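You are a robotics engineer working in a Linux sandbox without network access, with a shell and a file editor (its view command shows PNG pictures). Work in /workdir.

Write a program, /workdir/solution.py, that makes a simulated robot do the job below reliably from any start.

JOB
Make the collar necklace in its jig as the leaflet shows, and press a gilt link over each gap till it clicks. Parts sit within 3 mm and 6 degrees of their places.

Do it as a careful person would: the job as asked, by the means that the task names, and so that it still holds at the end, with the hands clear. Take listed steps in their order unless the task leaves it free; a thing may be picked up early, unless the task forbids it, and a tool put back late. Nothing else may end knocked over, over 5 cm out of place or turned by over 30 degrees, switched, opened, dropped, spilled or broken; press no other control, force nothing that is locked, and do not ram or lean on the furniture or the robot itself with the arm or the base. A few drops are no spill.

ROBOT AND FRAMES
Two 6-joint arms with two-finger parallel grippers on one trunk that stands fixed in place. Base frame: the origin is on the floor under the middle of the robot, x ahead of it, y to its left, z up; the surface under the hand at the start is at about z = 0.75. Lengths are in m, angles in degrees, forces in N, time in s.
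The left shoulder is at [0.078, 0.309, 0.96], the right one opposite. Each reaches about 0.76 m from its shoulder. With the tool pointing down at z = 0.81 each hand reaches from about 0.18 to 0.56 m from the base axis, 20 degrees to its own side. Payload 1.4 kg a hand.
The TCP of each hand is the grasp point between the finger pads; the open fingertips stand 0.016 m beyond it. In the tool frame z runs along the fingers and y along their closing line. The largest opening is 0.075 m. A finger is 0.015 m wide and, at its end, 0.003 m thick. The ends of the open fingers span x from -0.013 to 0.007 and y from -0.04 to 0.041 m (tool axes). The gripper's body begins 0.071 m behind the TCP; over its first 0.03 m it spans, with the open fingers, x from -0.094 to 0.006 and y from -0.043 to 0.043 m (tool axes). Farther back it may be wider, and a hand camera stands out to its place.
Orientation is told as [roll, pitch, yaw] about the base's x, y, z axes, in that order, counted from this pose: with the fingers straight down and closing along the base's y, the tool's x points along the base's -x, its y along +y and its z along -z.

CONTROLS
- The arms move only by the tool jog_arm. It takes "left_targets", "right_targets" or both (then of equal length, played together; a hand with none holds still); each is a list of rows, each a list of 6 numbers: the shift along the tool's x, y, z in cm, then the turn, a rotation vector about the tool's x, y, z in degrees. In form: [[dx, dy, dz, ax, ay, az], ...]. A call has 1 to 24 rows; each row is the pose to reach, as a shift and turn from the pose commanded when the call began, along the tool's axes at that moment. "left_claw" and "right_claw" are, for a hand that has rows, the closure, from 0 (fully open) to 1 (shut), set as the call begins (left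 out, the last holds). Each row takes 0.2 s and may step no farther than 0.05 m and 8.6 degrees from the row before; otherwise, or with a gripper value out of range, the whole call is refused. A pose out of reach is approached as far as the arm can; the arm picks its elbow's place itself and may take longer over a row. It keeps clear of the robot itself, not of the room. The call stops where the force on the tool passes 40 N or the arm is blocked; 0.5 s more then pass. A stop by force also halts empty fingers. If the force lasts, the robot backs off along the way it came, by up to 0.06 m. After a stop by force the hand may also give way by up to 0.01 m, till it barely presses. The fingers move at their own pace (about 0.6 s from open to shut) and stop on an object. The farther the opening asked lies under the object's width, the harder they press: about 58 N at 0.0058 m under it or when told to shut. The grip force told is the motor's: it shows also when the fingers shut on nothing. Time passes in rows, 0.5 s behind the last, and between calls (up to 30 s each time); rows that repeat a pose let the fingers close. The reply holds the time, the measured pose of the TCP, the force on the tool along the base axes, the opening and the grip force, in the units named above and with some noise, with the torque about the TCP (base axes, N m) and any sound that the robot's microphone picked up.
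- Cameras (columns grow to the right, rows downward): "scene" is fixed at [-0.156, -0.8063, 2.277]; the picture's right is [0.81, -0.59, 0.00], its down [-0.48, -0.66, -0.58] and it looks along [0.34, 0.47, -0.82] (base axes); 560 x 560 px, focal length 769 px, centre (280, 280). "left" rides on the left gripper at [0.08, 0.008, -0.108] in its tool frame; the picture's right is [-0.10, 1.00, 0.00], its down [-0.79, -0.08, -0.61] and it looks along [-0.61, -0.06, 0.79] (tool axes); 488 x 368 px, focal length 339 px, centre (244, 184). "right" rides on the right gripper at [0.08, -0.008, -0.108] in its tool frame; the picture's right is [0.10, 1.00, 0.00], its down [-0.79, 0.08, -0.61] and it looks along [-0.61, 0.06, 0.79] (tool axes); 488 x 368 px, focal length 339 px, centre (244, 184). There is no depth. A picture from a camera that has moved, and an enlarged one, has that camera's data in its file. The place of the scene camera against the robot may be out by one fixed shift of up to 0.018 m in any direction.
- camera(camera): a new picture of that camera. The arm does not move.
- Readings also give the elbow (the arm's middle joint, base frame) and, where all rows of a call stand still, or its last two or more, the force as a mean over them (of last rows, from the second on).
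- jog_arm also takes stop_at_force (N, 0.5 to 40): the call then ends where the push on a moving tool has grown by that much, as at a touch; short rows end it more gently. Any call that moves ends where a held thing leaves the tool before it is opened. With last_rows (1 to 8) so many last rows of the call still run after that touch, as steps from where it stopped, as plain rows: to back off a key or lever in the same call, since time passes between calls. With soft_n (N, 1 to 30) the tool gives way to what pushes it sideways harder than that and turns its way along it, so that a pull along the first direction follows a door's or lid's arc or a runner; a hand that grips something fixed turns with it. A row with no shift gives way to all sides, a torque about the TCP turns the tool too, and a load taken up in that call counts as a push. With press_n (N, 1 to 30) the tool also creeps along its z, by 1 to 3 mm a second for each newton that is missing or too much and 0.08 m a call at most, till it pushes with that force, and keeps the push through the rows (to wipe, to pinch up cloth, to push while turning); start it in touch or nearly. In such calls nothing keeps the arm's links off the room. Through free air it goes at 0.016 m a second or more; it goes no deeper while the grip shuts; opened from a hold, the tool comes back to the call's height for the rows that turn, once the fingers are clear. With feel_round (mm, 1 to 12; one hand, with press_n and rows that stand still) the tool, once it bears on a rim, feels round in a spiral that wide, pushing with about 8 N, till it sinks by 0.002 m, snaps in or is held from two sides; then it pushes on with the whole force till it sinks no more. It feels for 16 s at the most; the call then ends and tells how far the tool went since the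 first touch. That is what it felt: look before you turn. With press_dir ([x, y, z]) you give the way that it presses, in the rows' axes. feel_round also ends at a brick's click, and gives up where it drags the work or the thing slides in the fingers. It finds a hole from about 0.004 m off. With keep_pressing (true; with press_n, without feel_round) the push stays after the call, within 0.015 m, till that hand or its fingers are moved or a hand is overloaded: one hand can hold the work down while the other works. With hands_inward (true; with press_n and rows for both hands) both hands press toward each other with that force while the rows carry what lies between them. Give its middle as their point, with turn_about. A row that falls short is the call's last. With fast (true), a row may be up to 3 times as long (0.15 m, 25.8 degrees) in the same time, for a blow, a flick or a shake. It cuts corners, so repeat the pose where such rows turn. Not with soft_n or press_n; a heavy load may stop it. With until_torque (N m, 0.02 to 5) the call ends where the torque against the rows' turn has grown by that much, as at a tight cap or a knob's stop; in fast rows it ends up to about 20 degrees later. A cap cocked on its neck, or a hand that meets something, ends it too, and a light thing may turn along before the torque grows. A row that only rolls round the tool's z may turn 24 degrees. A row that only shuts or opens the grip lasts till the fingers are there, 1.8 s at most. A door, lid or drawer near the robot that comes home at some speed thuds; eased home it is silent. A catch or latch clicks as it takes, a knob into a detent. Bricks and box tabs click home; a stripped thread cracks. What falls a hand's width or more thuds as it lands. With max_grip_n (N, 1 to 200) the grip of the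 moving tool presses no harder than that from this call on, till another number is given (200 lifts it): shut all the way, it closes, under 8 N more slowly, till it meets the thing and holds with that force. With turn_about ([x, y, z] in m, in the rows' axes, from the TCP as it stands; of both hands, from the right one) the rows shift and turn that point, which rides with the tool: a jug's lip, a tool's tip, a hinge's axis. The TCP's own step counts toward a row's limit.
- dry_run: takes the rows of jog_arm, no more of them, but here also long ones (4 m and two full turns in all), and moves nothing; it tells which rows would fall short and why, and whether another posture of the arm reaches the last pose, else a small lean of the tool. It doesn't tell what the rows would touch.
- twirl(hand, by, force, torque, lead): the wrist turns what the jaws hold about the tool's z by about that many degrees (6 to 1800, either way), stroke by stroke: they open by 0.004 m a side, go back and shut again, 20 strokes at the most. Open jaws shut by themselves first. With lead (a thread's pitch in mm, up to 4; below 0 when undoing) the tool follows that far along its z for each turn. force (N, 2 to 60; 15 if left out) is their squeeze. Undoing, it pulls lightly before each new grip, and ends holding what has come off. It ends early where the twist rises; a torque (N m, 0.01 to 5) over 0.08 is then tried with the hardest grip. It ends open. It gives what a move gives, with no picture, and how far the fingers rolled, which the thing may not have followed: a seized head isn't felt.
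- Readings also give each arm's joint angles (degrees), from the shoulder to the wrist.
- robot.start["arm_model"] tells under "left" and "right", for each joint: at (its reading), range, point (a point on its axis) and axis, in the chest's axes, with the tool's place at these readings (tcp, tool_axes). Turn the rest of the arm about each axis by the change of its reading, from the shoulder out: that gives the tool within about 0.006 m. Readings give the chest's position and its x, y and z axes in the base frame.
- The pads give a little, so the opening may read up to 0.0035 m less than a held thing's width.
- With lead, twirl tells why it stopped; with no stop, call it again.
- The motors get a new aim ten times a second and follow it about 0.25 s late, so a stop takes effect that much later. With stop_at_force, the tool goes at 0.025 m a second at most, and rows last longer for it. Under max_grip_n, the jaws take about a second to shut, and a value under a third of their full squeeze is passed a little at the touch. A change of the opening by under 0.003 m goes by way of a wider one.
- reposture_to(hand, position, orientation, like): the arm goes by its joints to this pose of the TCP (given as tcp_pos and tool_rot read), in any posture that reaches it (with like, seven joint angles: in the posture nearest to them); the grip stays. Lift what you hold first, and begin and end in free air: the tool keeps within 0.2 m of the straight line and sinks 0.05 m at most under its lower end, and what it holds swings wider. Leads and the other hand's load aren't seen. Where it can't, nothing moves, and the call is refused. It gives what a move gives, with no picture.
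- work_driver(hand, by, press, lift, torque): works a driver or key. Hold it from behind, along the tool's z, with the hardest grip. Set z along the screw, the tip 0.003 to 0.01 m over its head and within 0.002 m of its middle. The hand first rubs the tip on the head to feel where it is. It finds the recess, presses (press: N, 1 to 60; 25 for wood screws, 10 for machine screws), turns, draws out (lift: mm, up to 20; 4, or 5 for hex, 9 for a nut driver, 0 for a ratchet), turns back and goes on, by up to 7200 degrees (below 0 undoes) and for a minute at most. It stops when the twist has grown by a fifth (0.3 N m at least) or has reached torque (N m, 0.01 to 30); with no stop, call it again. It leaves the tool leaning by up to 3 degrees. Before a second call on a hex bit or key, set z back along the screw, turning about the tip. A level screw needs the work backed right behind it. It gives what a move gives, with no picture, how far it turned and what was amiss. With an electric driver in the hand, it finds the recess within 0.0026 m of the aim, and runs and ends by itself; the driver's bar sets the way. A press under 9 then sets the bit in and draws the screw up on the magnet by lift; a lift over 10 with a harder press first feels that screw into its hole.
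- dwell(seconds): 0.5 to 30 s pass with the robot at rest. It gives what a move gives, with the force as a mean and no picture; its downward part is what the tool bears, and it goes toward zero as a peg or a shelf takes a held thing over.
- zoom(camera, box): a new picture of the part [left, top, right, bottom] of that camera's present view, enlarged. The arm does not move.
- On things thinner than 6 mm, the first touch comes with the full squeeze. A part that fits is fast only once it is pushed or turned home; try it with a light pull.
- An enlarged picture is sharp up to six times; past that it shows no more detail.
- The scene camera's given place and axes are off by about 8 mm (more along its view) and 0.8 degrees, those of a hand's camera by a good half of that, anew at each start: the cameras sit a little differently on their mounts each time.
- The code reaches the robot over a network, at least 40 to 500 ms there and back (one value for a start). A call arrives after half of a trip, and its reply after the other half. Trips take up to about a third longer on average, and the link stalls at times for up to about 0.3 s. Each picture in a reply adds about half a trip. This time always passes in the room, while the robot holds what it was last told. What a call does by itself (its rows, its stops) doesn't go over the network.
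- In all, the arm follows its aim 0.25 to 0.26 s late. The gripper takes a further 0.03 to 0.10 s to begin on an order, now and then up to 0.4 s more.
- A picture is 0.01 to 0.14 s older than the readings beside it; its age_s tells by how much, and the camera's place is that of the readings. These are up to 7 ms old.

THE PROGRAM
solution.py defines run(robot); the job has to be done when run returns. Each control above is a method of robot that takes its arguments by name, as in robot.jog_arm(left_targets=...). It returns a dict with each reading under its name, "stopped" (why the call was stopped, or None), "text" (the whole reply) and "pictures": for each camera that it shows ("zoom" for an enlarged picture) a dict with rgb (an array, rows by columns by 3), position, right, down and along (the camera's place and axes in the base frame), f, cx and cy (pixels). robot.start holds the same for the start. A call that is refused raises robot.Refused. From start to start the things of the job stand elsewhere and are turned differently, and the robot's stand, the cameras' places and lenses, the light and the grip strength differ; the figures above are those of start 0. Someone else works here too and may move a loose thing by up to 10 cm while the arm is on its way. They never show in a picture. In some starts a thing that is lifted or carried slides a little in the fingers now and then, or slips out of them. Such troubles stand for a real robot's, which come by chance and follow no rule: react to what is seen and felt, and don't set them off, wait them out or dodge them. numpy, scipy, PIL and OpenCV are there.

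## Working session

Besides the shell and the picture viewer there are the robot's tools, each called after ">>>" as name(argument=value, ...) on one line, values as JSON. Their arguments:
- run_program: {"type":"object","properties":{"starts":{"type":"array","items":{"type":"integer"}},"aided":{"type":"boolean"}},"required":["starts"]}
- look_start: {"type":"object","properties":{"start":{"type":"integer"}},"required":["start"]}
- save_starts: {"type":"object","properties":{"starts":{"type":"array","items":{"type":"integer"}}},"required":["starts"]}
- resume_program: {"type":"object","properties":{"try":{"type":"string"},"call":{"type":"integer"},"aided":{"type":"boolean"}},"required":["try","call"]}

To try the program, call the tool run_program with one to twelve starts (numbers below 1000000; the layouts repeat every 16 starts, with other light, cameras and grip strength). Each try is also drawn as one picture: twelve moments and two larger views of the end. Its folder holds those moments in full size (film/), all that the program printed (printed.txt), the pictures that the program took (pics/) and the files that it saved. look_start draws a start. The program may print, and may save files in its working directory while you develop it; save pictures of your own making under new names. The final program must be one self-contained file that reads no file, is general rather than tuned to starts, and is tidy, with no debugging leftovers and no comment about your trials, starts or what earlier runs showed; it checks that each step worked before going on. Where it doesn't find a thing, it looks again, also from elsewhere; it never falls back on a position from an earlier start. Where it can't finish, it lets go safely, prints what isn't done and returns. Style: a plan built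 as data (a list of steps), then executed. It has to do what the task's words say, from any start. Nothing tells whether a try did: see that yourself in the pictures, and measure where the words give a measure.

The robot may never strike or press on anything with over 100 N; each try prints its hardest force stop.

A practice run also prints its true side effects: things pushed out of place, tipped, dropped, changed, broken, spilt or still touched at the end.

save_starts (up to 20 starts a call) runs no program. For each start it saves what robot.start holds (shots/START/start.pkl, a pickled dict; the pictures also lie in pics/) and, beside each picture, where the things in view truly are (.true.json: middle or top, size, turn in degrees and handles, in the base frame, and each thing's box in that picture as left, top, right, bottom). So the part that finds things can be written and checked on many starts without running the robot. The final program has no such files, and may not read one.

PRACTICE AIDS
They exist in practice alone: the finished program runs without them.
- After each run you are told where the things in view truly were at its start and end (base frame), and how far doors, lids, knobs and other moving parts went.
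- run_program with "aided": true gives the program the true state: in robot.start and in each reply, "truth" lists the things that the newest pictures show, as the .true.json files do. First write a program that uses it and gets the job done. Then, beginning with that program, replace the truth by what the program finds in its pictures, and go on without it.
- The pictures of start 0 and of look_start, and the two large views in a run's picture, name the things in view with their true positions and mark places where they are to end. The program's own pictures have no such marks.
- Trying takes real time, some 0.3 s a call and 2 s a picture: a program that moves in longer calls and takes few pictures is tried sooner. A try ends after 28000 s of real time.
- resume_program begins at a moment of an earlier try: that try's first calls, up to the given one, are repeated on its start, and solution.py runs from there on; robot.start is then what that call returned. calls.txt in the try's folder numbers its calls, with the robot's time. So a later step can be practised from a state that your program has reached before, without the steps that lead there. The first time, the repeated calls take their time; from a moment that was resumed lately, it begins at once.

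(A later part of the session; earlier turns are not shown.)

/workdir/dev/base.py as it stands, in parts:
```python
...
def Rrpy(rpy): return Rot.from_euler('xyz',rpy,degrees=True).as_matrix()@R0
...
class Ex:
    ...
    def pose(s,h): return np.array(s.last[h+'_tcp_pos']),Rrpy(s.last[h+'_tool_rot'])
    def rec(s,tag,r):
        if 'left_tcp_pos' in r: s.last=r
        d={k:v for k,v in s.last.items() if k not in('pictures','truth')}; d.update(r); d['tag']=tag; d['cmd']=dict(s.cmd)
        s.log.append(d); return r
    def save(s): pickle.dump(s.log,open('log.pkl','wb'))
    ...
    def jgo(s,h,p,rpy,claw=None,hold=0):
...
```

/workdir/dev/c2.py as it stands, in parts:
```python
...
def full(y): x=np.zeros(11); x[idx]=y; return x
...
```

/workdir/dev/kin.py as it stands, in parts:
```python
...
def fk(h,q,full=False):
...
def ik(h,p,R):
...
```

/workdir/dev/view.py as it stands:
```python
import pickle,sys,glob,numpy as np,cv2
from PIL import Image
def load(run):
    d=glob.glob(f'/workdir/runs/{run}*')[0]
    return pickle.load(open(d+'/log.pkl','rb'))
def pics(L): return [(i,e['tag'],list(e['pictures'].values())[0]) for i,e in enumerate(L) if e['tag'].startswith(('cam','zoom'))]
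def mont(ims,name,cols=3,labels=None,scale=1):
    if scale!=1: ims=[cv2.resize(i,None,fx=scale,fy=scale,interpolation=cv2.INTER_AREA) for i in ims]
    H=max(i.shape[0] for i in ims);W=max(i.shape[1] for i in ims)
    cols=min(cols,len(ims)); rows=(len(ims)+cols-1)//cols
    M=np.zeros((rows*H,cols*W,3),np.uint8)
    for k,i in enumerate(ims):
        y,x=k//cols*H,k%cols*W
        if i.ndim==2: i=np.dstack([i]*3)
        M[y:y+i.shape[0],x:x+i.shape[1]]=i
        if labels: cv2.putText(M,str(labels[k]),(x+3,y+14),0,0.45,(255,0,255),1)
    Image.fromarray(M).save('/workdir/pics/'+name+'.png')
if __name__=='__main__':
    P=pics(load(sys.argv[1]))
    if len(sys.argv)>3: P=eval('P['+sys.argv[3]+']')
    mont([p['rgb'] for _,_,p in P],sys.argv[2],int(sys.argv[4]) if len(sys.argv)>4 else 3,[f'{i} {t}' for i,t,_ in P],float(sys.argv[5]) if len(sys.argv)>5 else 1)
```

View /workdir/pics/a.png

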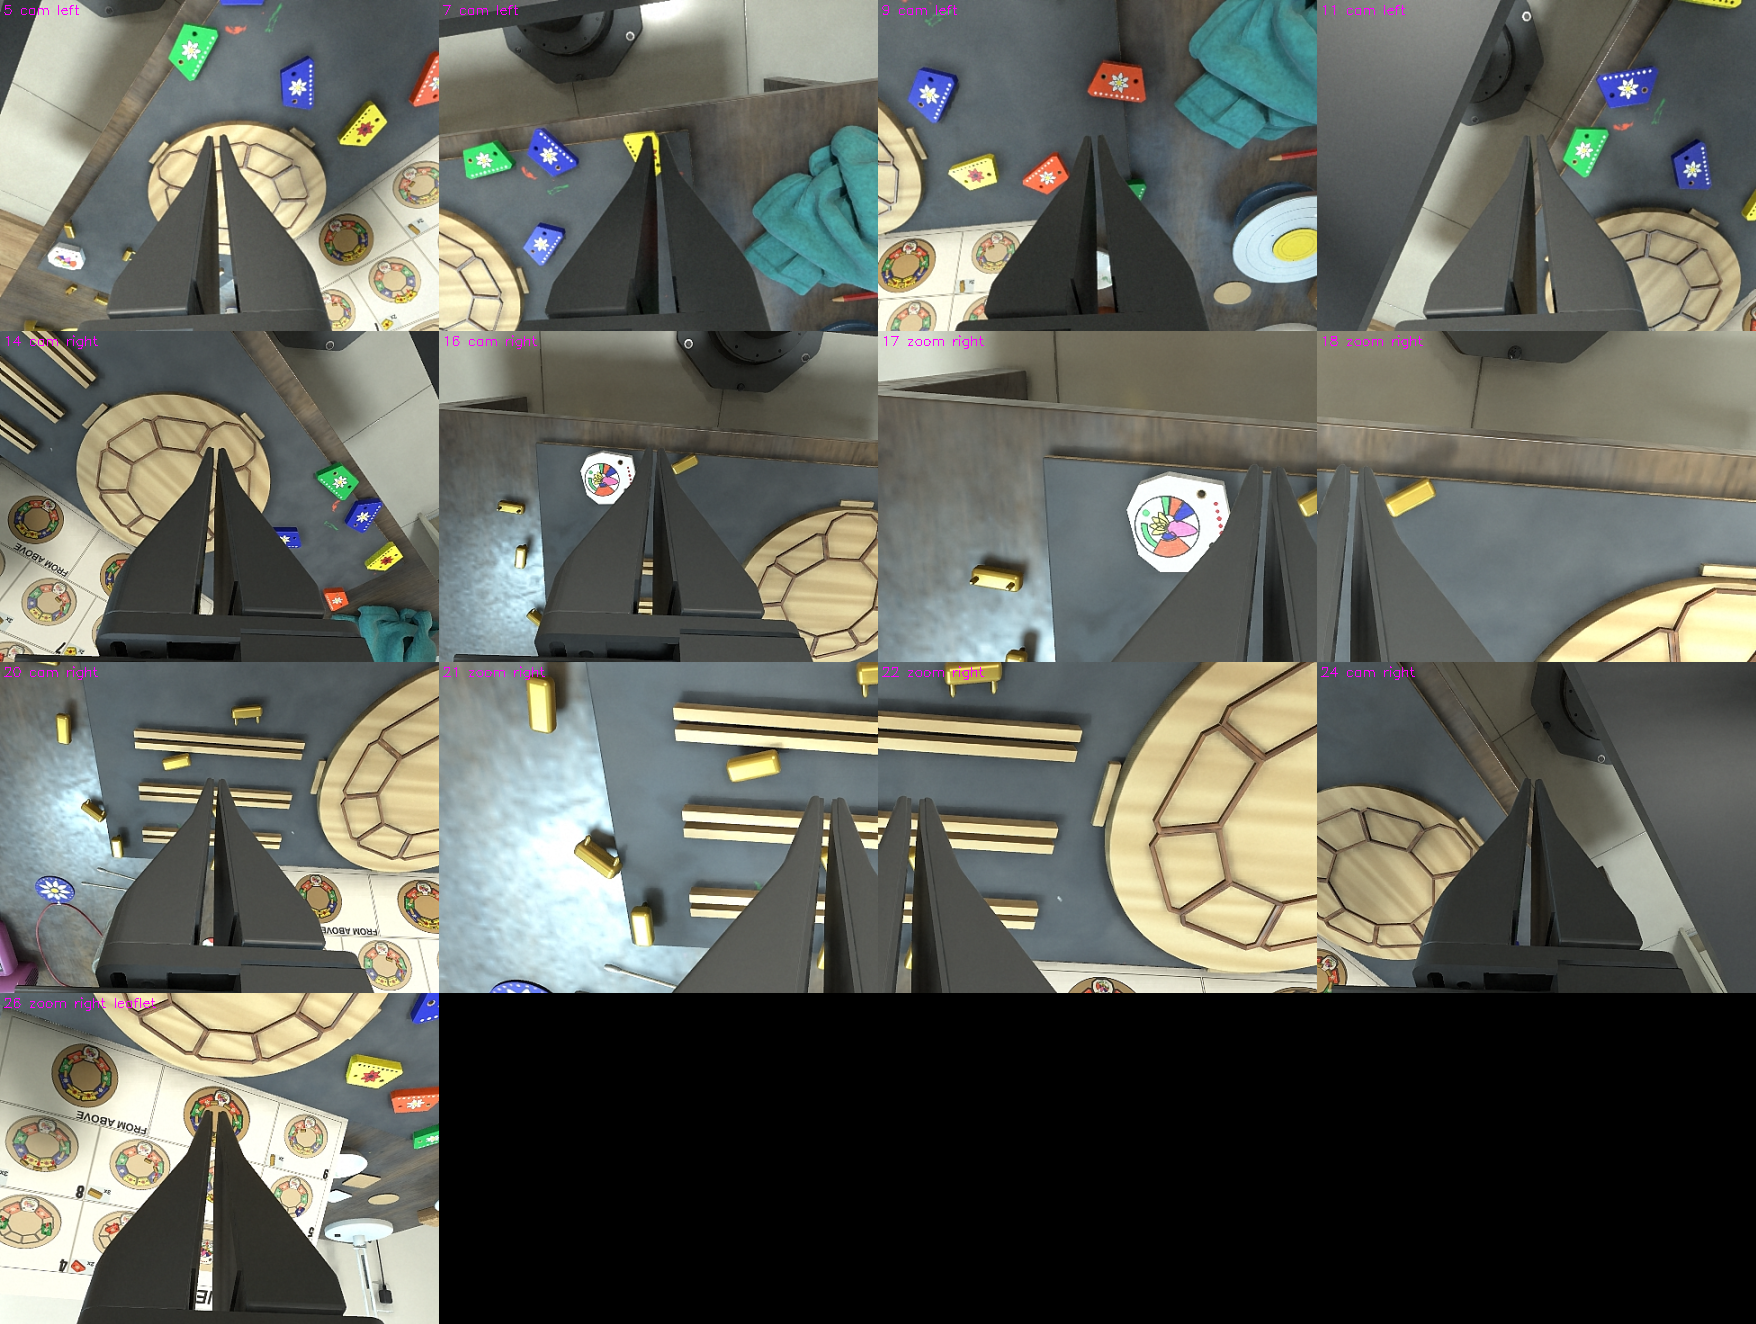

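View /workdir/pics/b.png

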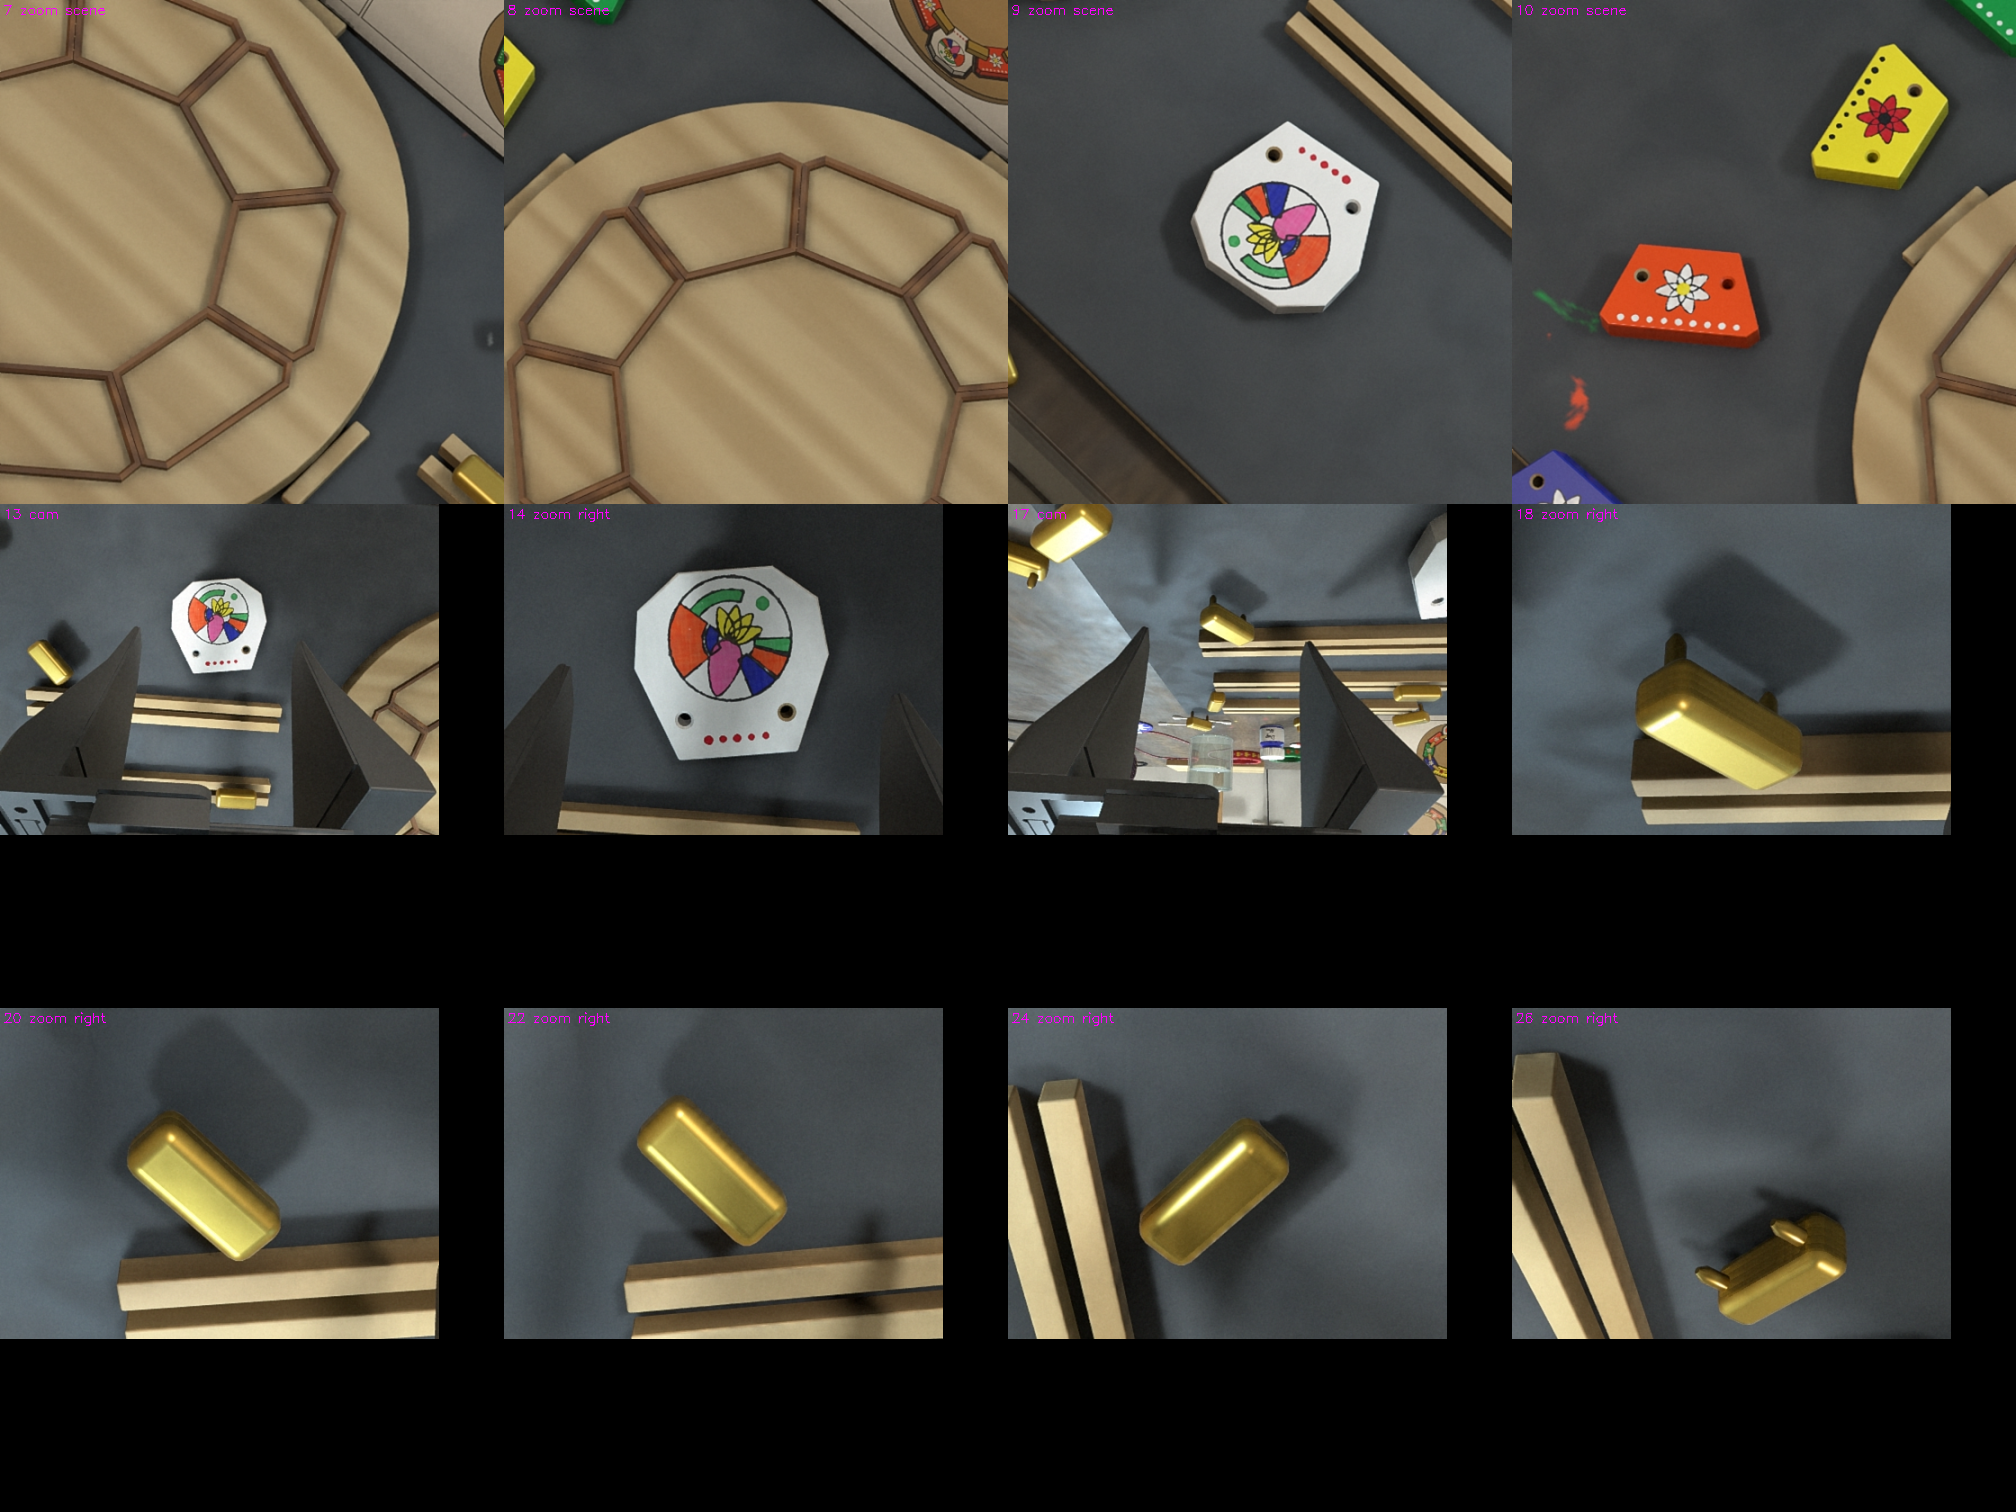

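```bash
cd /workdir; cat dev/e2.py | head -40; head -70 runs/004_start7/printed.txt | cut -c1-150; cat dev/c3.py | head -30; cat dev/f1.py | head -40
```

```text
def run(robot):
    e=Ex(robot); h='right'
    try:
        e.repo('left',[0.08,0.55,1.02],[0,0,80])
        e.repo(h,[0.08,-0.55,1.02],[0,0,-80])
        e.cam('scene')
        J=np.array([0.511,-0.05,0.77])
        e.zat('scene',J,75)
        for dx in(-.055,.055):
            for dy in (-.055,.055): e.zat('scene',J+[dx,dy,0],46)
        e.zat('scene',[.421,-.253,.76],46)
        e.zat('scene',[.47,.127,.76],46)
        e.repo(h,[0.421,-0.253,0.83],[0,0,0])
        e.go(h,[0.42,-0.253,0.83],[0,25,0],hold=2); e.cam(h); e.zat(h,[.421,-.253,.769],90)
        e.go(h,[0.45,-0.356,0.84],[0,0,-10]); 
        e.go(h,[0.451,-0.356,0.80],[0,-30,-10],hold=2); e.cam(h); e.zat(h,[.451,-.356,.766],60)
        e.go(h,[0.451,-0.356,0.80],[0,0,-10],hold=2);  e.zat(h,[.451,-.356,.766],60)
        e.go(h,[0.451,-0.356,0.80],[0,15,-10],hold=2);  e.zat(h,[.451,-.356,.766],60)
        e.go(h,[0.451,-0.356,0.81],[0,0,80],hold=2);  e.zat(h,[.451,-.356,.766],60)
        e.go(h,[0.451,-0.356,0.81],[0,-30,80],hold=2);  e.zat(h,[.451,-.356,.766],60)
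        e.go(h,[0.318,-0.21,0.84],[0,0,25]);
        e.go(h,[0.318,-0.21,0.80],[0,0,25],hold=2);  e.zat(h,[.318,-.21,.758],60)
        e.go(h,[0.318,-0.21,0.84],[0,0,25]);
        e.go(h,[0.541,-0.23,0.83],[0,-25,0]);
        e.go(h,[0.541,-0.23,0.80],[0,-25,0],hold=2); e.cam(h); e.zat(h,[.541,-.23,.768],60)
        e.go(h,[0.541,-0.23,0.84],[0,-25,0]);
        e.go(h,[0.43,-0.05,0.83],[0,0,0]);
        e.go(h,[0.43,-0.05,0.81],[0,0,0],hold=2); e.cam(h); e.zat(h,[.43,-.05,.77],100)
    finally: e.save()
 t 3.0 p [ 0.3994 -0.0506  0.8975] err [-0.6 -0.6 -2.5] [-0.1  0.1 -0.1] F [-1.5, -2.4, 0.6] w 0.075 0.0 
dict_keys(['stopped', 'text', 'clock', 'left_tcp_pos', 'left_tool_rot', 'left_wrist_force', 'left_mean force', 'left_wrist_torque', 'left_grip_width',
left_tcp_pos: [0.2514, 0.452, 0.9992]
left_tool_rot: [0.4, 0.2, 0.0]
left_wrist_force: [1.3, 0.4, 0.5]
left_mean force: [1.36, 0.4, 0.18]
left_wrist_torque: [0.02, 0.01, -0.01]
left_grip_width: 0.075
left_grasp_force: 0.0
left_joint angles: [-32.6, 1.8, 0.0, 98.5, 79.8, 90.4, -32.6]
left_elbow: [0.0841, 0.315, 1.2239]
right_tcp_pos: [0.4006, -0.0501, 0.9013]
right_tool_rot: [0.1, -0.1, 0.0]
right_wrist_force: [-1.1, -1.4, -0.1]
right_mean force: [-0.82, -0.68, 0.08]
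right_wrist_torque: [0.0, 0.03, 0.0]
right_grip_width: 0.075
right_grasp_force: 0.1
right_joint angles: [33.0, 44.7, 0.0, 60.5, 74.7, 89.9, 33.1]
right_elbow: [0.2319, -0.188, 1.1478]
right joints allow a turn about the tool's z of: [80.0, -150.0]
chest position: [0.0, 0.0001, 0.9599]
chest axes: [[1.0, 0.0, 0.0], [0.0, 1.0, 0.0], [0.0, 0.0, 1.0]] dict_keys([])
 t 4.0 p [ 0.4006 -0.0501  0.9013] err [ 0.6 -0.1  1.3] [ 0.1 -0.1  0. ] F [-1.1, -1.4, -0.1] w 0.075 0.1 
ax0 1 t 5.0 p [ 0.4006 -0.0503  0.9017] err [-0.4 -0.3  1.7] [ 0.1 -0.1 -0.1] F [-2.4, -1.4, -0.3] w 0.075 0.1 
ax0 1 t 6.0 p [ 0.4026 -0.0495  0.902 ] err [0.6 0.5 2. ] [ 0.2 -0.2 -0.1] F [-2.3, -1.7, -1.2] w 0.075 0.1 
ax0 1 t 7.1 p [ 0.4026 -0.0485  0.9013] err [-0.4  1.5  1.3] [ 0.1 -0.1  0. ] F [-6.7, -5.1, -3.2] w 0.075 0.1 
ax0 1 t 8.1 p [ 0.4042 -0.0489  0.9012] err [0.2 1.1 1.2] [ 0.2 -0.1 -0.2] F [-2.2, -1.4, -1.1] w 0.075 0.2 
ax0 1 t 9.1 p [ 0.4043 -0.0488  0.9013] err [-0.7  1.2  1.3] [ 0.2 -0.2 -0.2] F [-3.2, -2.5, -0.7] w 0.075 0.0 
ax0 -1 t 10.1 p [ 0.4044 -0.0485  0.9016] err [0.4 1.5 1.6] [ 0.2 -0.2 -0.1] F [4.2, 2.4, 1.0] w 0.075 0.0 
ax0 -1 t 11.0 p [ 0.4028 -0.0495  0.8997] err [-0.2  0.5 -0.3] [ 0.   0.1 -0.1] F [1.8, 1.2, 0.8] w 0.075 0.0 
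ax0 -1 t 12.0 p [ 0.402  -0.0494  0.8995] err [ 0.   0.6 -0.5] [-0.1  0.2 -0.1] F [3.4, 2.3, 1.3] w 0.075 0.1 
ax0 -1 t 12.9 p [ 0.4009 -0.0499  0.8978] err [-0.1  0.1 -2.2] [-0.2  0.5  0. ] F [2.0, 0.6, 1.1] w 0.075 0.1 
ax0 -1 t 13.9 p [ 0.3992 -0.0509  0.8972] err [-0.8 -0.9 -2.8] [-0.3  0.6  0. ] F [2.0, 2.3, -0.9] w 0.075 0.0 
ax0 -1 t 15.0 p [ 0.3983 -0.0505  0.8976] err [-0.7 -0.5 -2.4] [-0.2  0.5  0. ] F [10.4, 4.7, 1.2] w 0.075 0.2 
ax0 -1 t 16.0 p [ 0.3977 -0.0512  0.8976] err [-0.3 -1.2 -2.4] [-0.3  0.6  0. ] F [2.5, 1.4, -0.1] w 0.075 0.0 
ax0 -1 t 16.9 p [ 0.3967 -0.0513  0.8978] err [-0.3 -1.3 -2.2] [-0.3  0.5  0. ] F [6.4, 3.8, 0.1] w 0.075 0.1 
ax0 1 t 17.9 p [ 0.3969 -0.0518  0.8976] err [-1.1 -1.8 -2.4] [-0.3  0.6  0. ] F [-8.5, -5.8, -3.1] w 0.075 0.1 
ax0 1 t 18.9 p [ 0.3986 -0.0507  0.8998] err [-0.4 -0.7 -0.2] [0.  0.2 0. ] F [-4.1, -2.1, -1.6] w 0.075 0.0 
ax0 1 t 19.9 p [ 0.3997 -0.0502  0.9009] err [-0.3 -0.2  0.9] [ 0.1 -0.  -0.1] F [-1.9, -1.1, -1.2] w 0.075 0.1 
ax1 1 t 20.9 p [ 0.4005 -0.0505  0.9011] err [ 0.5 -1.5  1.1] [ 0.1 -0.  -0.1] F [-10.0, -6.2, -2.1] w 0.075 0.0 
ax1 1 t 21.9 p [ 0.4004 -0.0484  0.9016] err [ 0.4 -0.4  1.6] [ 0.1 -0.1  0. ] F [-7.6, -5.7, -1.0] w 0.075 0.0 
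ax1 1 t 22.9 p [ 0.4005 -0.0474  0.9012] err [ 0.5 -0.4  1.2] [ 0.1 -0.1  0. ] F [-3.1, -2.4, -1.1] w 0.075 0.1 
ax1 1 t 23.9 p [ 0.4006 -0.0474  0.9012] err [ 0.6 -1.4  1.2] [ 0.2 -0.1  0. ] F [-1.9, -2.7, -0.6] w 0.075 0.0 
ax1 1 t 24.9 p [ 0.4013 -0.046   0.9017] err [ 1.3 -1.   1.7] [ 0.2 -0.1  0. ] F [-2.0, -2.1, -0.1] w 0.075 0.0 
ax1 -1 t 25.9 p [ 0.4015 -0.046   0.9017] err [1.5 0.  1.7] [ 0.2 -0.2  0. ] F [1.1, 0.3, 0.8] w 0.075 0.1 
ax1 -1 t 26.9 p [ 0.3998 -0.0471  0.8992] err [-0.2 -0.1 -0.8] [-0.1  0.2  0. ] F [1.5, 1.4, 0.5] w 0.075 0.2 
ax1 -1 t 27.9 p [ 0.3997 -0.0479  0.8982] err [-0.3  0.1 -1.8] [-0.1  0.3 -0.1] F [1.5, 1.2, 0.5] w 0.075 0.0 
ax1 -1 t 29.0 p [ 0.3999 -0.0484  0.8981] err [-0.1  0.6 -1.9] [-0.2  0.3 -0.1] F [0.2, 0.6, 0.5] w 0.075 0.0 
ax1 -1 t 30.0 p [ 0.3997 -0.0497  0.8975] err [-0.3  0.3 -2.5] [-0.2  0.4 -0.2] F [8.6, 5.7, 1.1] w 0.075 0.1 
ax1 -1 t 30.9 p [ 0.3993 -0.0499  0.8973] err [-0.7  1.1 -2.7] [-0.3  0.5 -0.1] F [2.5, 2.9, -0.1] w 0.075 0.0 
ax1 -1 t 31.9 p [ 0.3985 -0.0512  0.8979] err [-1.5  0.8 -2.1] [-0.3  0.5 -0.1] F [4.0, 2.0, -0.3] w 0.075 0.0 
ax1 -1 t 33.0 p [ 0.3982 -0.052   0.8972] err [-1.8  1.  -2.8] [-0.3  0.6 -0.1] F [1.2, 0.6, 0.1] w 0.075 0.2 
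ax1 1 t 34.0 p [ 0.3981 -0.0517  0.8976] err [-1.9  0.3 -2.4] [-0.3  0.5 -0.1] F [2.2, 1.6, 1.0] w 0.075 0.0 
ax1 1 t 35.0 p [ 0.3982 -0.0509  0.8986] err [-1.8  0.1 -1.4] [-0.2  0.4 -0.1] F [-1.0, -0.8, -1.8] w 0.075 0.2 
ax1 1 t 36.0 p [ 0.3995 -0.0497  0.9001] err [-0.5  0.3  0.1] [0.  0.1 0. ] F [-1.4, 0.1, -0.2] w 0.075 0.1 
ax2 1 t 37.0 p [ 0.3994 -0.0501  0.9004] err [-0.6 -0.1 -0.6] [0.  0.1 0. ] F [-0.6, -0.4, -0.3] w 0.075 0.0 
ax2 1 t 37.9 p [ 0.4    -0.0499  0.902 ] err [0.  0.1 0. ] [ 0.   0.1 -0.1] F [-2.6, -1.7, -0.5] w 0.075 0.0 
ax2 1 t 38.9 p [ 0.3996 -0.05    0.9023] err [-0.4  0.  -0.7] [0.  0.1 0. ] F [-1.6, -1.4, -1.2] w 0.075 0.1 
ax2 1 t 39.9 p [ 0.3994 -0.0497  0.9025] err [-0.6  0.3 -1.5] [0.  0.1 0. ] F [0.2, -0.5, -1.5] w 0.075 0.0 
ax2 1 t 40.9 p [ 0.3985 -0.0496  0.9036] err [-1.5  0.4 -1.4] [-0.1  0.2  0.1] F [-8.1, -5.4, -1.9] w 0.075 0.0 
ax2 -1 t 42.0 p [ 0.3998 -0.0497  0.9044] err [-0.2  0.3  0.4] [0. 0. 0.] F [-0.8, 0.7, -0.1] w 0.075 0.1 
ax2 -1 t 43.0 p [ 0.4    -0.0497  0.9043] err [0.  0.3 1.3] [ 0.   0.  -0.1] F [0.6, 0.5, 0.2] w 0.075 0.0 
ax2 -1 t 43.9 p [ 0.4004 -0.0498  0.9036] err [0.4 0.2 1.6] [ 0.1 -0.  -0.1] F [0.7, 0.6, -0.3] w 0.075 0.0 
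ax2 -1 t 44.9 p [ 0.3989 -0.0507  0.9003] err [-1.1 -0.7 -0.7] [-0.2  0.4 -0.1] F [-4.3, -2.4, -1.6] w 0.075 0.0 
ax2 -1 t 45.9 p [ 0.3995 -0.0503  0.8997] err [-0.5 -0.3 -0.3] [ 0.   0.1 -0.1] F [3.8, 2.4, 1.6] w 0.075 0.1 
ax2 -1 t 46.9 p [ 0.3992 -0.0503  0.8998] err [-0.8 -0.3  0.8] [-0.1  0.2  0. ] F [1.4, 0.7, 0.0] w 0.075 0.1 
ax2 -1 t 47.9 p [ 0.3995 -0.0498  0.8995] err [-0.5  0.2  1.5] [0.  0.1 0. ] F [1.4, 0.2, 0.6] w 0.075 0.0 
ax2 -1 t 48.9 p [ 0.3995 -0.0491  0.8992] err [-0.5  0.9  2.2] [0.1 0.  0.1] F [-0.4, 0.1, -1.5] w 0.075 0.0 
ax2 1 t 50.0 p [ 0.4002 -0.0499  0.8991] err [0.2 0.1 1.1] [ 0.   0.  -0.1] F [-0.3, -0.2, -1.0] w 0.075 0.0 
from view import *; from vis0 import *; from base import Rrpy
from scipy.optimize import least_squares
np.set_printoptions(linewidth=200,suppress=True)
out=pickle.load(open('cal.pkl','rb'))
def tau(h,q,com=(-.035,0,-.095)):
    p,R,P,A=fk(h,q,True)
    m=[(1.47,(P[1]+P[2])/2,1),(1.0,(P[2]+P[3])/2,2),(.47,(P[3]*.2+P[4]*.8),3),(.4,P[4],4),(.9,p+R@np.array(com),5)]
    return np.array([sum(A[j]@np.cross(x-P[j],[0,0,-9.81*w]) for w,x,k in m if k>=j) for j in range(6)])
def groups():
  for run in ('007_start0','007_start2','007_start14'):
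    for h in ('left','right'):
      O=[o for o in out if o['run']==run and o['h']==h and o['rms']<.4 and o['n']>90]
      if O:
        for o in O: o['q']=ik(h,o['p'],o['R']); o['tau']=tau(h,o['q'])
        yield run,h,O
def model(x,o,h,mode):
    q=o['q']; dq=np.radians(x[:6]+np.r_[0,x[6:11]]*o['tau'])
    if mode>0: dq=dq+np.radians(np.r_[0,0,0,x[18:21]]*np.tanh(o['tau']/.05))
    p0,R0=fk(h,q);p1,R1=fk(h,q+dq)
    c=p1+R1@(R0.T@(o['c0']-p0)+x[11:14]/1000); M=o['M0']@R0@rv(np.radians(x[14:17])).T@R1.T
    if mode>1: c=c+x[21:24]/1000
    return c,M,p1
def res(x,O,h,mode,raw=False):
    R=[]
    for o in O:
        c,M,p1=model(x,o,h,mode); cm=o['J']+(o['cam'].c-o['J'])*(1+x[17]/100)
        w=Rot.from_matrix(o['cam'].M.T@M).as_rotvec()
        R.append(np.r_[(cm-c+np.cross(w,p1-c))*1000,np.degrees(w)*(1 if raw else 3)])
    return np.array(R) if raw else np.r_[np.concatenate(R),x*.03]
if __name__=='__main__':
from view import *
ims=[];lab=[]
for s in (18,22,24,28):
    P=[p for i,t,p in pics(load(f'009_start{s}')) if 'scene' not in t]
    for k in (1,5,8):
        im=P[k]['rgb'][:250]; f=cv2.GaussianBlur(im.astype(np.float32),(0,0),.7); R,G,B=f.transpose(2,0,1)
        g=(G-B)/(G+8)
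        ims.append(np.vstack([im,cv2.applyColorMap((g.clip(0,1)*255).astype(np.uint8),cv2.COLORMAP_TURBO)[...,::-1]]));lab.append(s)
ims[0][-10:,:256]=cv2.applyColorMap(np.arange(256,dtype=np.uint8)[None],cv2.COLORMAP_TURBO)[...,::-1]
mont([ims[i] for i in(0,3,6,9,1,4,7,10,2,5,8,11)],'a',4,None,.9)
```

```bash
cd /workdir; cat > dev/e6.py <<'E'
def run(robot):
    e=Ex(robot); rng=np.random.default_rng(int(robot.start['left_tcp_pos'][0]*1e4))
    H=('left','right')
    def qs(Q,tag):
        a={}
        for h in H:
            p0,Ra=e.cmd[h]; W=[fk(h,q) for q in Q[h]]
            a[h+'_targets']=[[float(x) for x in np.r_[Ra.T@(p-p0)*100,Rot.from_matrix(Ra.T@R).as_rotvec(degrees=True)]] for p,R in W]; e.cmd[h]=W[-1]
        e.rec(tag,robot.jog_arm(**a))
    try:
        for k,(x,rpy) in enumerate(((.4,[0,0,20]),(.55,[10,-30,-20]))):
            e.jgo('left',[x,.3,.87],rpy);e.jgo('right',[x,-.3,.87],rpy)
            for i in range(4): e.rec('dwell',robot.dwell(seconds=.5*(i+1)))
            q={h:ik(h,*e.cmd[h]) for h in H}
            # slow ramps in all joints
            for d in [1]*7+[-1]*10+[1]*7:
                q={h:q[h]+np.radians(.1)*d for h in H}; qs({h:[q[h]] for h in H},'ramp')
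            for i in range(4): e.rec('dwell',robot.dwell(seconds=.5*(i+1)))
            for i in range(6):
                q={h:q[h]+np.radians(rng.normal(0,1,6)) for h in H}; qs({h:[q[h]] for h in H},'step')
                e.rec('dwell',robot.dwell(seconds=.5));e.rec('dwell',robot.dwell(seconds=2))
            for i in range(6):
                q={h:q[h]+np.radians(rng.normal(0,.5,6)) for h in H}; qs({h:[q[h]+np.radians(.8)*(1-j/11)*(-1)**j*np.array([1,1,-1,1,1,1]) for j in range(12)] for h in H},'dither')
                e.rec('dwell',robot.dwell(seconds=2))
    finally: e.save()
E
cat dev/base.py dev/kin.py dev/e6.py > solution.py
```

```text
(no output)
```

>>> run_program(starts=[0,2,7])

```text
start 0: the program ran to its end; ended at 198 s after 128 calls; force stops 0; side effects: none; picture: runs/010_start0/film.png
truly, at the start (base frame, m): centre plaque middle [0.335, -0.347, 0.763], turned -108.0 degrees; painted plaque middle [0.397, 0.357, 0.763], turned -82.0 degrees; painted plaque middle [0.566, 0.23, 0.763], turned -95.0 degrees; painted plaque middle [0.296, 0.336, 0.763], turned -46.0 degrees; painted plaque middle [0.471, 0.211, 0.763], turned -101.0 degrees; painted plaque middle [0.411, 0.19, 0.763], turned 90.0 degrees; painted plaque middle [0.498, 0.335, 0.763], turned 36.0 degrees; painted plaque middle [0.327, 0.197, 0.763], turned -94.0 degrees; painted plaque middle [0.59, 0.367, 0.763], turned 97.0 degrees; gilt link middle [0.571, -0.235, 0.767], turned -19.0 degrees; gilt link middle [0.627, -0.252, 0.758], turned -97.0 degrees; gilt link middle [0.626, -0.283, 0.758], turned -156.0 degrees; gilt link middle [0.461, -0.227, 0.766], turned -61.0 degrees; gilt link middle [0.305, -0.165, 0.766], turned -122.0 degrees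; gilt link middle [0.48, -0.299, 0.768], turned -173.0 degrees; gilt link middle [0.335, -0.233, 0.766], turned 169.0 degrees
truly, at the end (base frame, m): centre plaque middle [0.335, -0.347, 0.763], turned -108.0 degrees; painted plaque middle [0.397, 0.357, 0.763], turned -82.0 degrees; painted plaque middle [0.566, 0.23, 0.763], turned -95.0 degrees; painted plaque middle [0.296, 0.336, 0.763], turned -46.0 degrees; painted plaque middle [0.471, 0.211, 0.763], turned -101.0 degrees; painted plaque middle [0.411, 0.19, 0.763], turned 90.0 degrees; painted plaque middle [0.498, 0.335, 0.763], turned 36.0 degrees; painted plaque middle [0.327, 0.197, 0.763], turned -94.0 degrees; painted plaque middle [0.59, 0.367, 0.763], turned 97.0 degrees; gilt link middle [0.571, -0.235, 0.767], turned -19.0 degrees; gilt link middle [0.627, -0.252, 0.758], turned -97.0 degrees; gilt link middle [0.626, -0.283, 0.758], turned -156.0 degrees; gilt link middle [0.461, -0.227, 0.766], turned -61.0 degrees; gilt link middle [0.48, -0.299, 0.768], turned -173.0 degrees; gilt link middle [0.335, -0.233, 0.766], turned 169.0 degrees; gilt link middle [0.5, -0.399, 0.758], turned -147.0 degrees

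start 2: the program ran to its end; ended at 213 s after 128 calls; force stops 0; side effects: none; picture: runs/010_start2/film.png
truly, at the start (base frame, m): centre plaque middle [0.258, -0.36, 0.763], turned 1.0 degrees; painted plaque middle [0.447, 0.09, 0.763], turned 90.0 degrees; painted plaque middle [0.281, 0.178, 0.763], turned 157.0 degrees; painted plaque middle [0.392, 0.177, 0.763], turned -138.0 degrees; painted plaque middle [0.311, 0.09, 0.763], turned 90.0 degrees; painted plaque middle [0.394, 0.279, 0.762], turned -35.0 degrees; painted plaque middle [0.179, -0.075, 0.761], turned -91.0 degrees; painted plaque middle [0.487, 0.247, 0.763], turned -112.0 degrees; gilt link middle [0.515, -0.355, 0.758], turned -46.0 degrees; gilt link middle [0.412, -0.367, 0.766], turned -90.0 degrees; gilt link middle [0.313, -0.499, 0.758], turned 124.0 degrees; gilt link middle [0.392, -0.454, 0.766], turned -162.0 degrees; gilt link middle [0.241, -0.424, 0.766], turned 41.0 degrees; gilt link middle [0.272, -0.273, 0.766], turned 10.0 degrees; gilt link middle [0.352, -0.284, 0.766], turned -110.0 degrees; necklace jig middle [0.361, -0.1, 0.765], turned -90.0 degrees
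truly, at the end (base frame, m): centre plaque middle [0.258, -0.36, 0.763], turned 1.0 degrees; painted plaque middle [0.238, 0.262, 0.763], turned -155.0 degrees; painted plaque middle [0.447, 0.09, 0.763], turned 90.0 degrees; painted plaque middle [0.281, 0.178, 0.763], turned 157.0 degrees; painted plaque middle [0.392, 0.177, 0.763], turned -138.0 degrees; painted plaque middle [0.311, 0.09, 0.763], turned 90.0 degrees; painted plaque middle [0.394, 0.279, 0.762], turned -35.0 degrees; painted plaque middle [0.179, -0.075, 0.761], turned -91.0 degrees; painted plaque middle [0.487, 0.247, 0.763], turned -112.0 degrees; gilt link middle [0.515, -0.355, 0.758], turned -46.0 degrees; gilt link middle [0.46, -0.459, 0.766], turned -75.0 degrees; gilt link middle [0.412, -0.367, 0.766], turned -90.0 degrees; gilt link middle [0.272, -0.273, 0.766], turned 10.0 degrees; gilt link middle [0.352, -0.284, 0.766], turned -110.0 degrees; mixing dish middle [0.59, 0.2, 0.763], turned -60.0 degrees; blue paint jar lid middle [0.575, -0.375, 0.785], turned -80.0 degrees

start 7: the program ran to its end; ended at 222 s after 128 calls; force stops 0; side effects: none; picture: runs/010_start7/film.png
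truly, at the start (base frame, m): centre plaque middle [0.356, -0.286, 0.763], turned -98.0 degrees; painted plaque middle [0.441, 0.221, 0.763], turned -9.0 degrees; painted plaque middle [0.597, 0.14, 0.763], turned 90.0 degrees; painted plaque middle [0.362, 0.306, 0.763], turned -105.0 degrees; painted plaque middle [0.488, 0.135, 0.763], turned -38.0 degrees; painted plaque middle [0.436, 0.336, 0.761], turned 32.0 degrees; painted plaque middle [0.52, 0.324, 0.762], turned 175.0 degrees; painted plaque middle [0.393, 0.14, 0.763], turned 90.0 degrees; painted plaque middle [0.573, 0.271, 0.763], turned 1.0 degrees; gilt link middle [0.699, -0.396, 0.761], turned 139.0 degrees; gilt link middle [0.611, -0.208, 0.768], turned -123.0 degrees; gilt link middle [0.676, -0.286, 0.756], turned -74.0 degrees; gilt link middle [0.348, -0.192, 0.766], turned -22.0 degrees; gilt link middle [0.438, -0.301, 0.766], turned 45.0 degrees; gilt link middle [0.509, -0.434, 0.758], turned 164.0 degrees; gilt link middle [0.387, -0.398, 0.766], turned -134.0 degrees
truly, at the end (base frame, m): centre plaque middle [0.356, -0.286, 0.763], turned -98.0 degrees; painted plaque middle [0.441, 0.221, 0.763], turned -9.0 degrees; painted plaque middle [0.597, 0.14, 0.763], turned 90.0 degrees; painted plaque middle [0.362, 0.306, 0.763], turned -105.0 degrees; painted plaque middle [0.488, 0.135, 0.763], turned -38.0 degrees; painted plaque middle [0.436, 0.336, 0.761], turned 32.0 degrees; painted plaque middle [0.52, 0.324, 0.762], turned 175.0 degrees; painted plaque middle [0.393, 0.14, 0.763], turned 90.0 degrees; painted plaque middle [0.569, 0.196, 0.763], turned 3.0 degrees; gilt link middle [0.699, -0.396, 0.761], turned 139.0 degrees; gilt link middle [0.611, -0.208, 0.768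], turned -123.0 degrees; gilt link middle [0.676, -0.286, 0.756], turned -74.0 degrees; gilt link middle [0.348, -0.192, 0.766], turned -22.0 degrees; gilt link middle [0.438, -0.301, 0.766], turned 45.0 degrees; gilt link middle [0.509, -0.434, 0.758], turned 164.0 degrees; gilt link middle [0.387, -0.398, 0.766], turned -134.0 degrees
```

```bash
cd /workdir/dev; cat > plot.py <<'E'
import numpy as np,cv2
COL=[(255,0,0),(0,160,0),(0,0,255),(200,0,200),(0,170,170),(150,120,0),(0,0,0)]
def plot(Y,lo,hi,W=900,H=220,marks=None):
    im=np.full((H,W,3),255,np.uint8); Y=np.array(Y); x=np.linspace(5,W-5,len(Y))
    for v in np.linspace(lo,hi,9): y=int((hi-v)/(hi-lo)*(H-1)); cv2.line(im,(0,y),(W,y),(215,215,215)); cv2.putText(im,'%g'%round(v,3),(0,y+4),0,.3,(0,0,0))
    if marks:
        for xx,m in zip(x,marks): cv2.putText(im,m,(int(xx)-3,H-3),0,.3,(0,0,0))
    for k in range(Y.shape[1]): cv2.polylines(im,[np.c_[x,(hi-Y[:,k])/(hi-lo)*(H-1)].astype(np.int32)],False,COL[k],1,cv2.LINE_AA)
    return im
E
python3 - <<'E'
from view import *; from kin import *; from base import Rrpy; from plot import *
ims=[]
for s in (0,2,7):
  L=load(f'010_start{s}')[2:]
  for h in ('left','right'):
    E=[np.degrees(ik(h,np.array(e[h+'_tcp_pos']),Rrpy(e[h+'_tool_rot']))-ik(h,*e['cmd'][h])) for e in L]
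    ims.append(plot(E,-.6,.6,marks=[{'dwell':'.','dither':'D'}.get(e['tag'],e['tag'][0]) for e in L]))
    P=np.array([(np.array(e[h+'_tcp_pos'])-e['cmd'][h][0])*1000 for e in L]); T=np.array([e['tag'] for e in L])
    print(s,h,[(t,np.sqrt((P[T==t]**2).mean(0)).round(2).tolist()) for t in('ramp','step','dither','dwell')])
mont(ims,'a',2)
E
```

```text
0 left [('ramp', [0.91, 0.74, 1.96]), ('step', [1.28, 1.49, 2.11]), ('dither', [0.6, 0.61, 0.81]), ('dwell', [1.18, 0.99, 1.96])]
0 right [('ramp', [1.16, 0.82, 2.33]), ('step', [1.17, 1.57, 2.89]), ('dither', [0.62, 0.43, 0.83]), ('dwell', [0.93, 1.23, 2.23])]
2 left [('ramp', [1.0, 0.72, 2.06]), ('step', [1.66, 1.46, 3.0]), ('dither', [0.8, 0.44, 0.59]), ('dwell', [1.24, 1.16, 2.09])]
2 right [('ramp', [1.51, 0.93, 3.78]), ('step', [1.69, 1.56, 3.16]), ('dither', [0.51, 0.43, 0.76]), ('dwell', [1.64, 1.16, 2.3])]
7 left [('ramp', [1.31, 0.84, 1.97]), ('step', [1.71, 1.61, 2.78]), ('dither', [0.46, 0.33, 0.69]), ('dwell', [1.4, 1.16, 2.11])]
7 right [('ramp', [0.85, 0.75, 2.03]), ('step', [1.2, 1.2, 2.61]), ('dither', [0.62, 0.26, 1.02]), ('dwell', [1.12, 0.82, 2.18])]
```

View /workdir/pics/a.png

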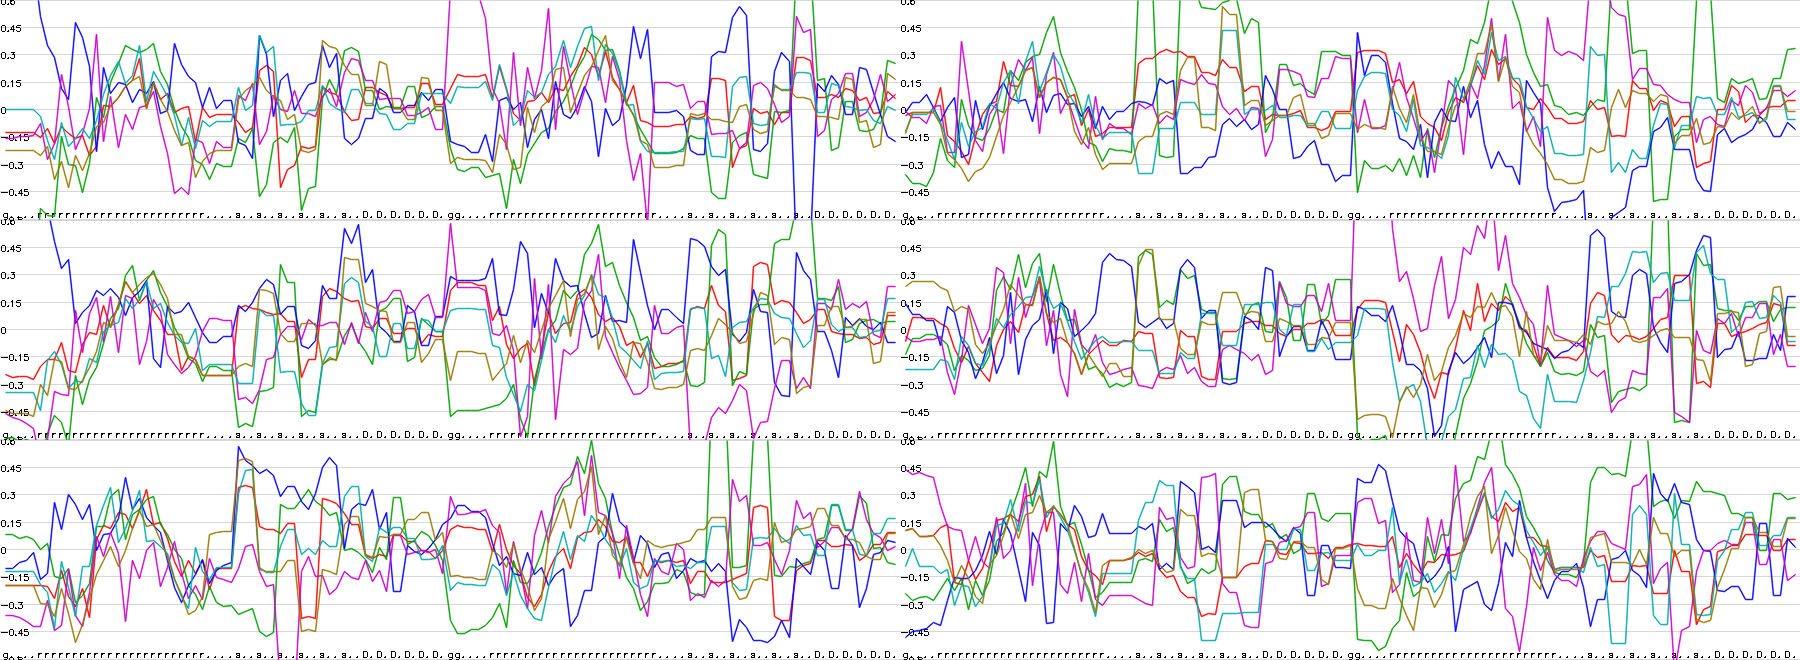

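```bash
cd /workdir; cat > dev/e7.py <<'E'
def run(robot):
    e=Ex(robot); rng=np.random.default_rng(int(robot.start['left_tcp_pos'][0]*1e4))
    H=('left','right'); B=np.radians([.2,.3,.1,.2,.2,.2])
    def qs(Q,tag):
        a={}
        for h in H:
            p0,Ra=e.cmd[h]; W=[fk(h,q) for q in Q[h]]
            a[h+'_targets']=[[float(x) for x in np.r_[Ra.T@(p-p0)*100,Rot.from_matrix(Ra.T@R).as_rotvec(degrees=True)]] for p,R in W]; e.cmd[h]=W[-1]
        e.rec(tag,robot.jog_arm(**a))
    try:
        for k,(x,rpy) in enumerate(((.3,[0,0,-50]),(.42,[0,0,20]),(.55,[10,-30,-20]))):
            e.jgo('left',[x,.3,.83],rpy);e.jgo('right',[x,-.3,.83],rpy)
            for rep in range(3):
              for mode in range(5):
                T={h:np.array([x,.3 if h=='left' else -.3,.81])+np.r_[rng.uniform(-.015,.015,2),0] for h in H}
                for st,z in enumerate((.025,.012,.005,0,0,0)):
                    Q={}
                    for h in H:
                        c=ik(h,*e.cmd[h]); q=ik(h,*e.pose(h)); t=ik(h,T[h]+[0,0,z],Rrpy(rpy)); off=c-q; d=t-q
                        if st==0: n=t
                        elif mode==0: n=t+off*(1 if st<4 else 1)-(0 if st<4 else .3*d)
                        elif mode==1: n=t+B*np.clip(d/np.radians(.1),-1,1)
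                        else:
                            n=t+np.where(off*np.sign(d)>.7*B,off,.7*B*np.sign(d))
                            n=np.where(abs(d)<np.radians(.05),t+off*.7,n)
                        m={3:4,4:1}.get(mode,2)
                        Q[h]=[c+(n-c)*(i+1)/m for i in range(m)]+[n]*(3 if mode==4 else 0)
                    qs(Q,f'{mode}{st}'); e.log[-1]['T']={h:T[h]+[0,0,z] for h in H}
    finally: e.save()
E
cat dev/base.py dev/kin.py dev/e7.py > solution.py
```

```text
(no output)
```

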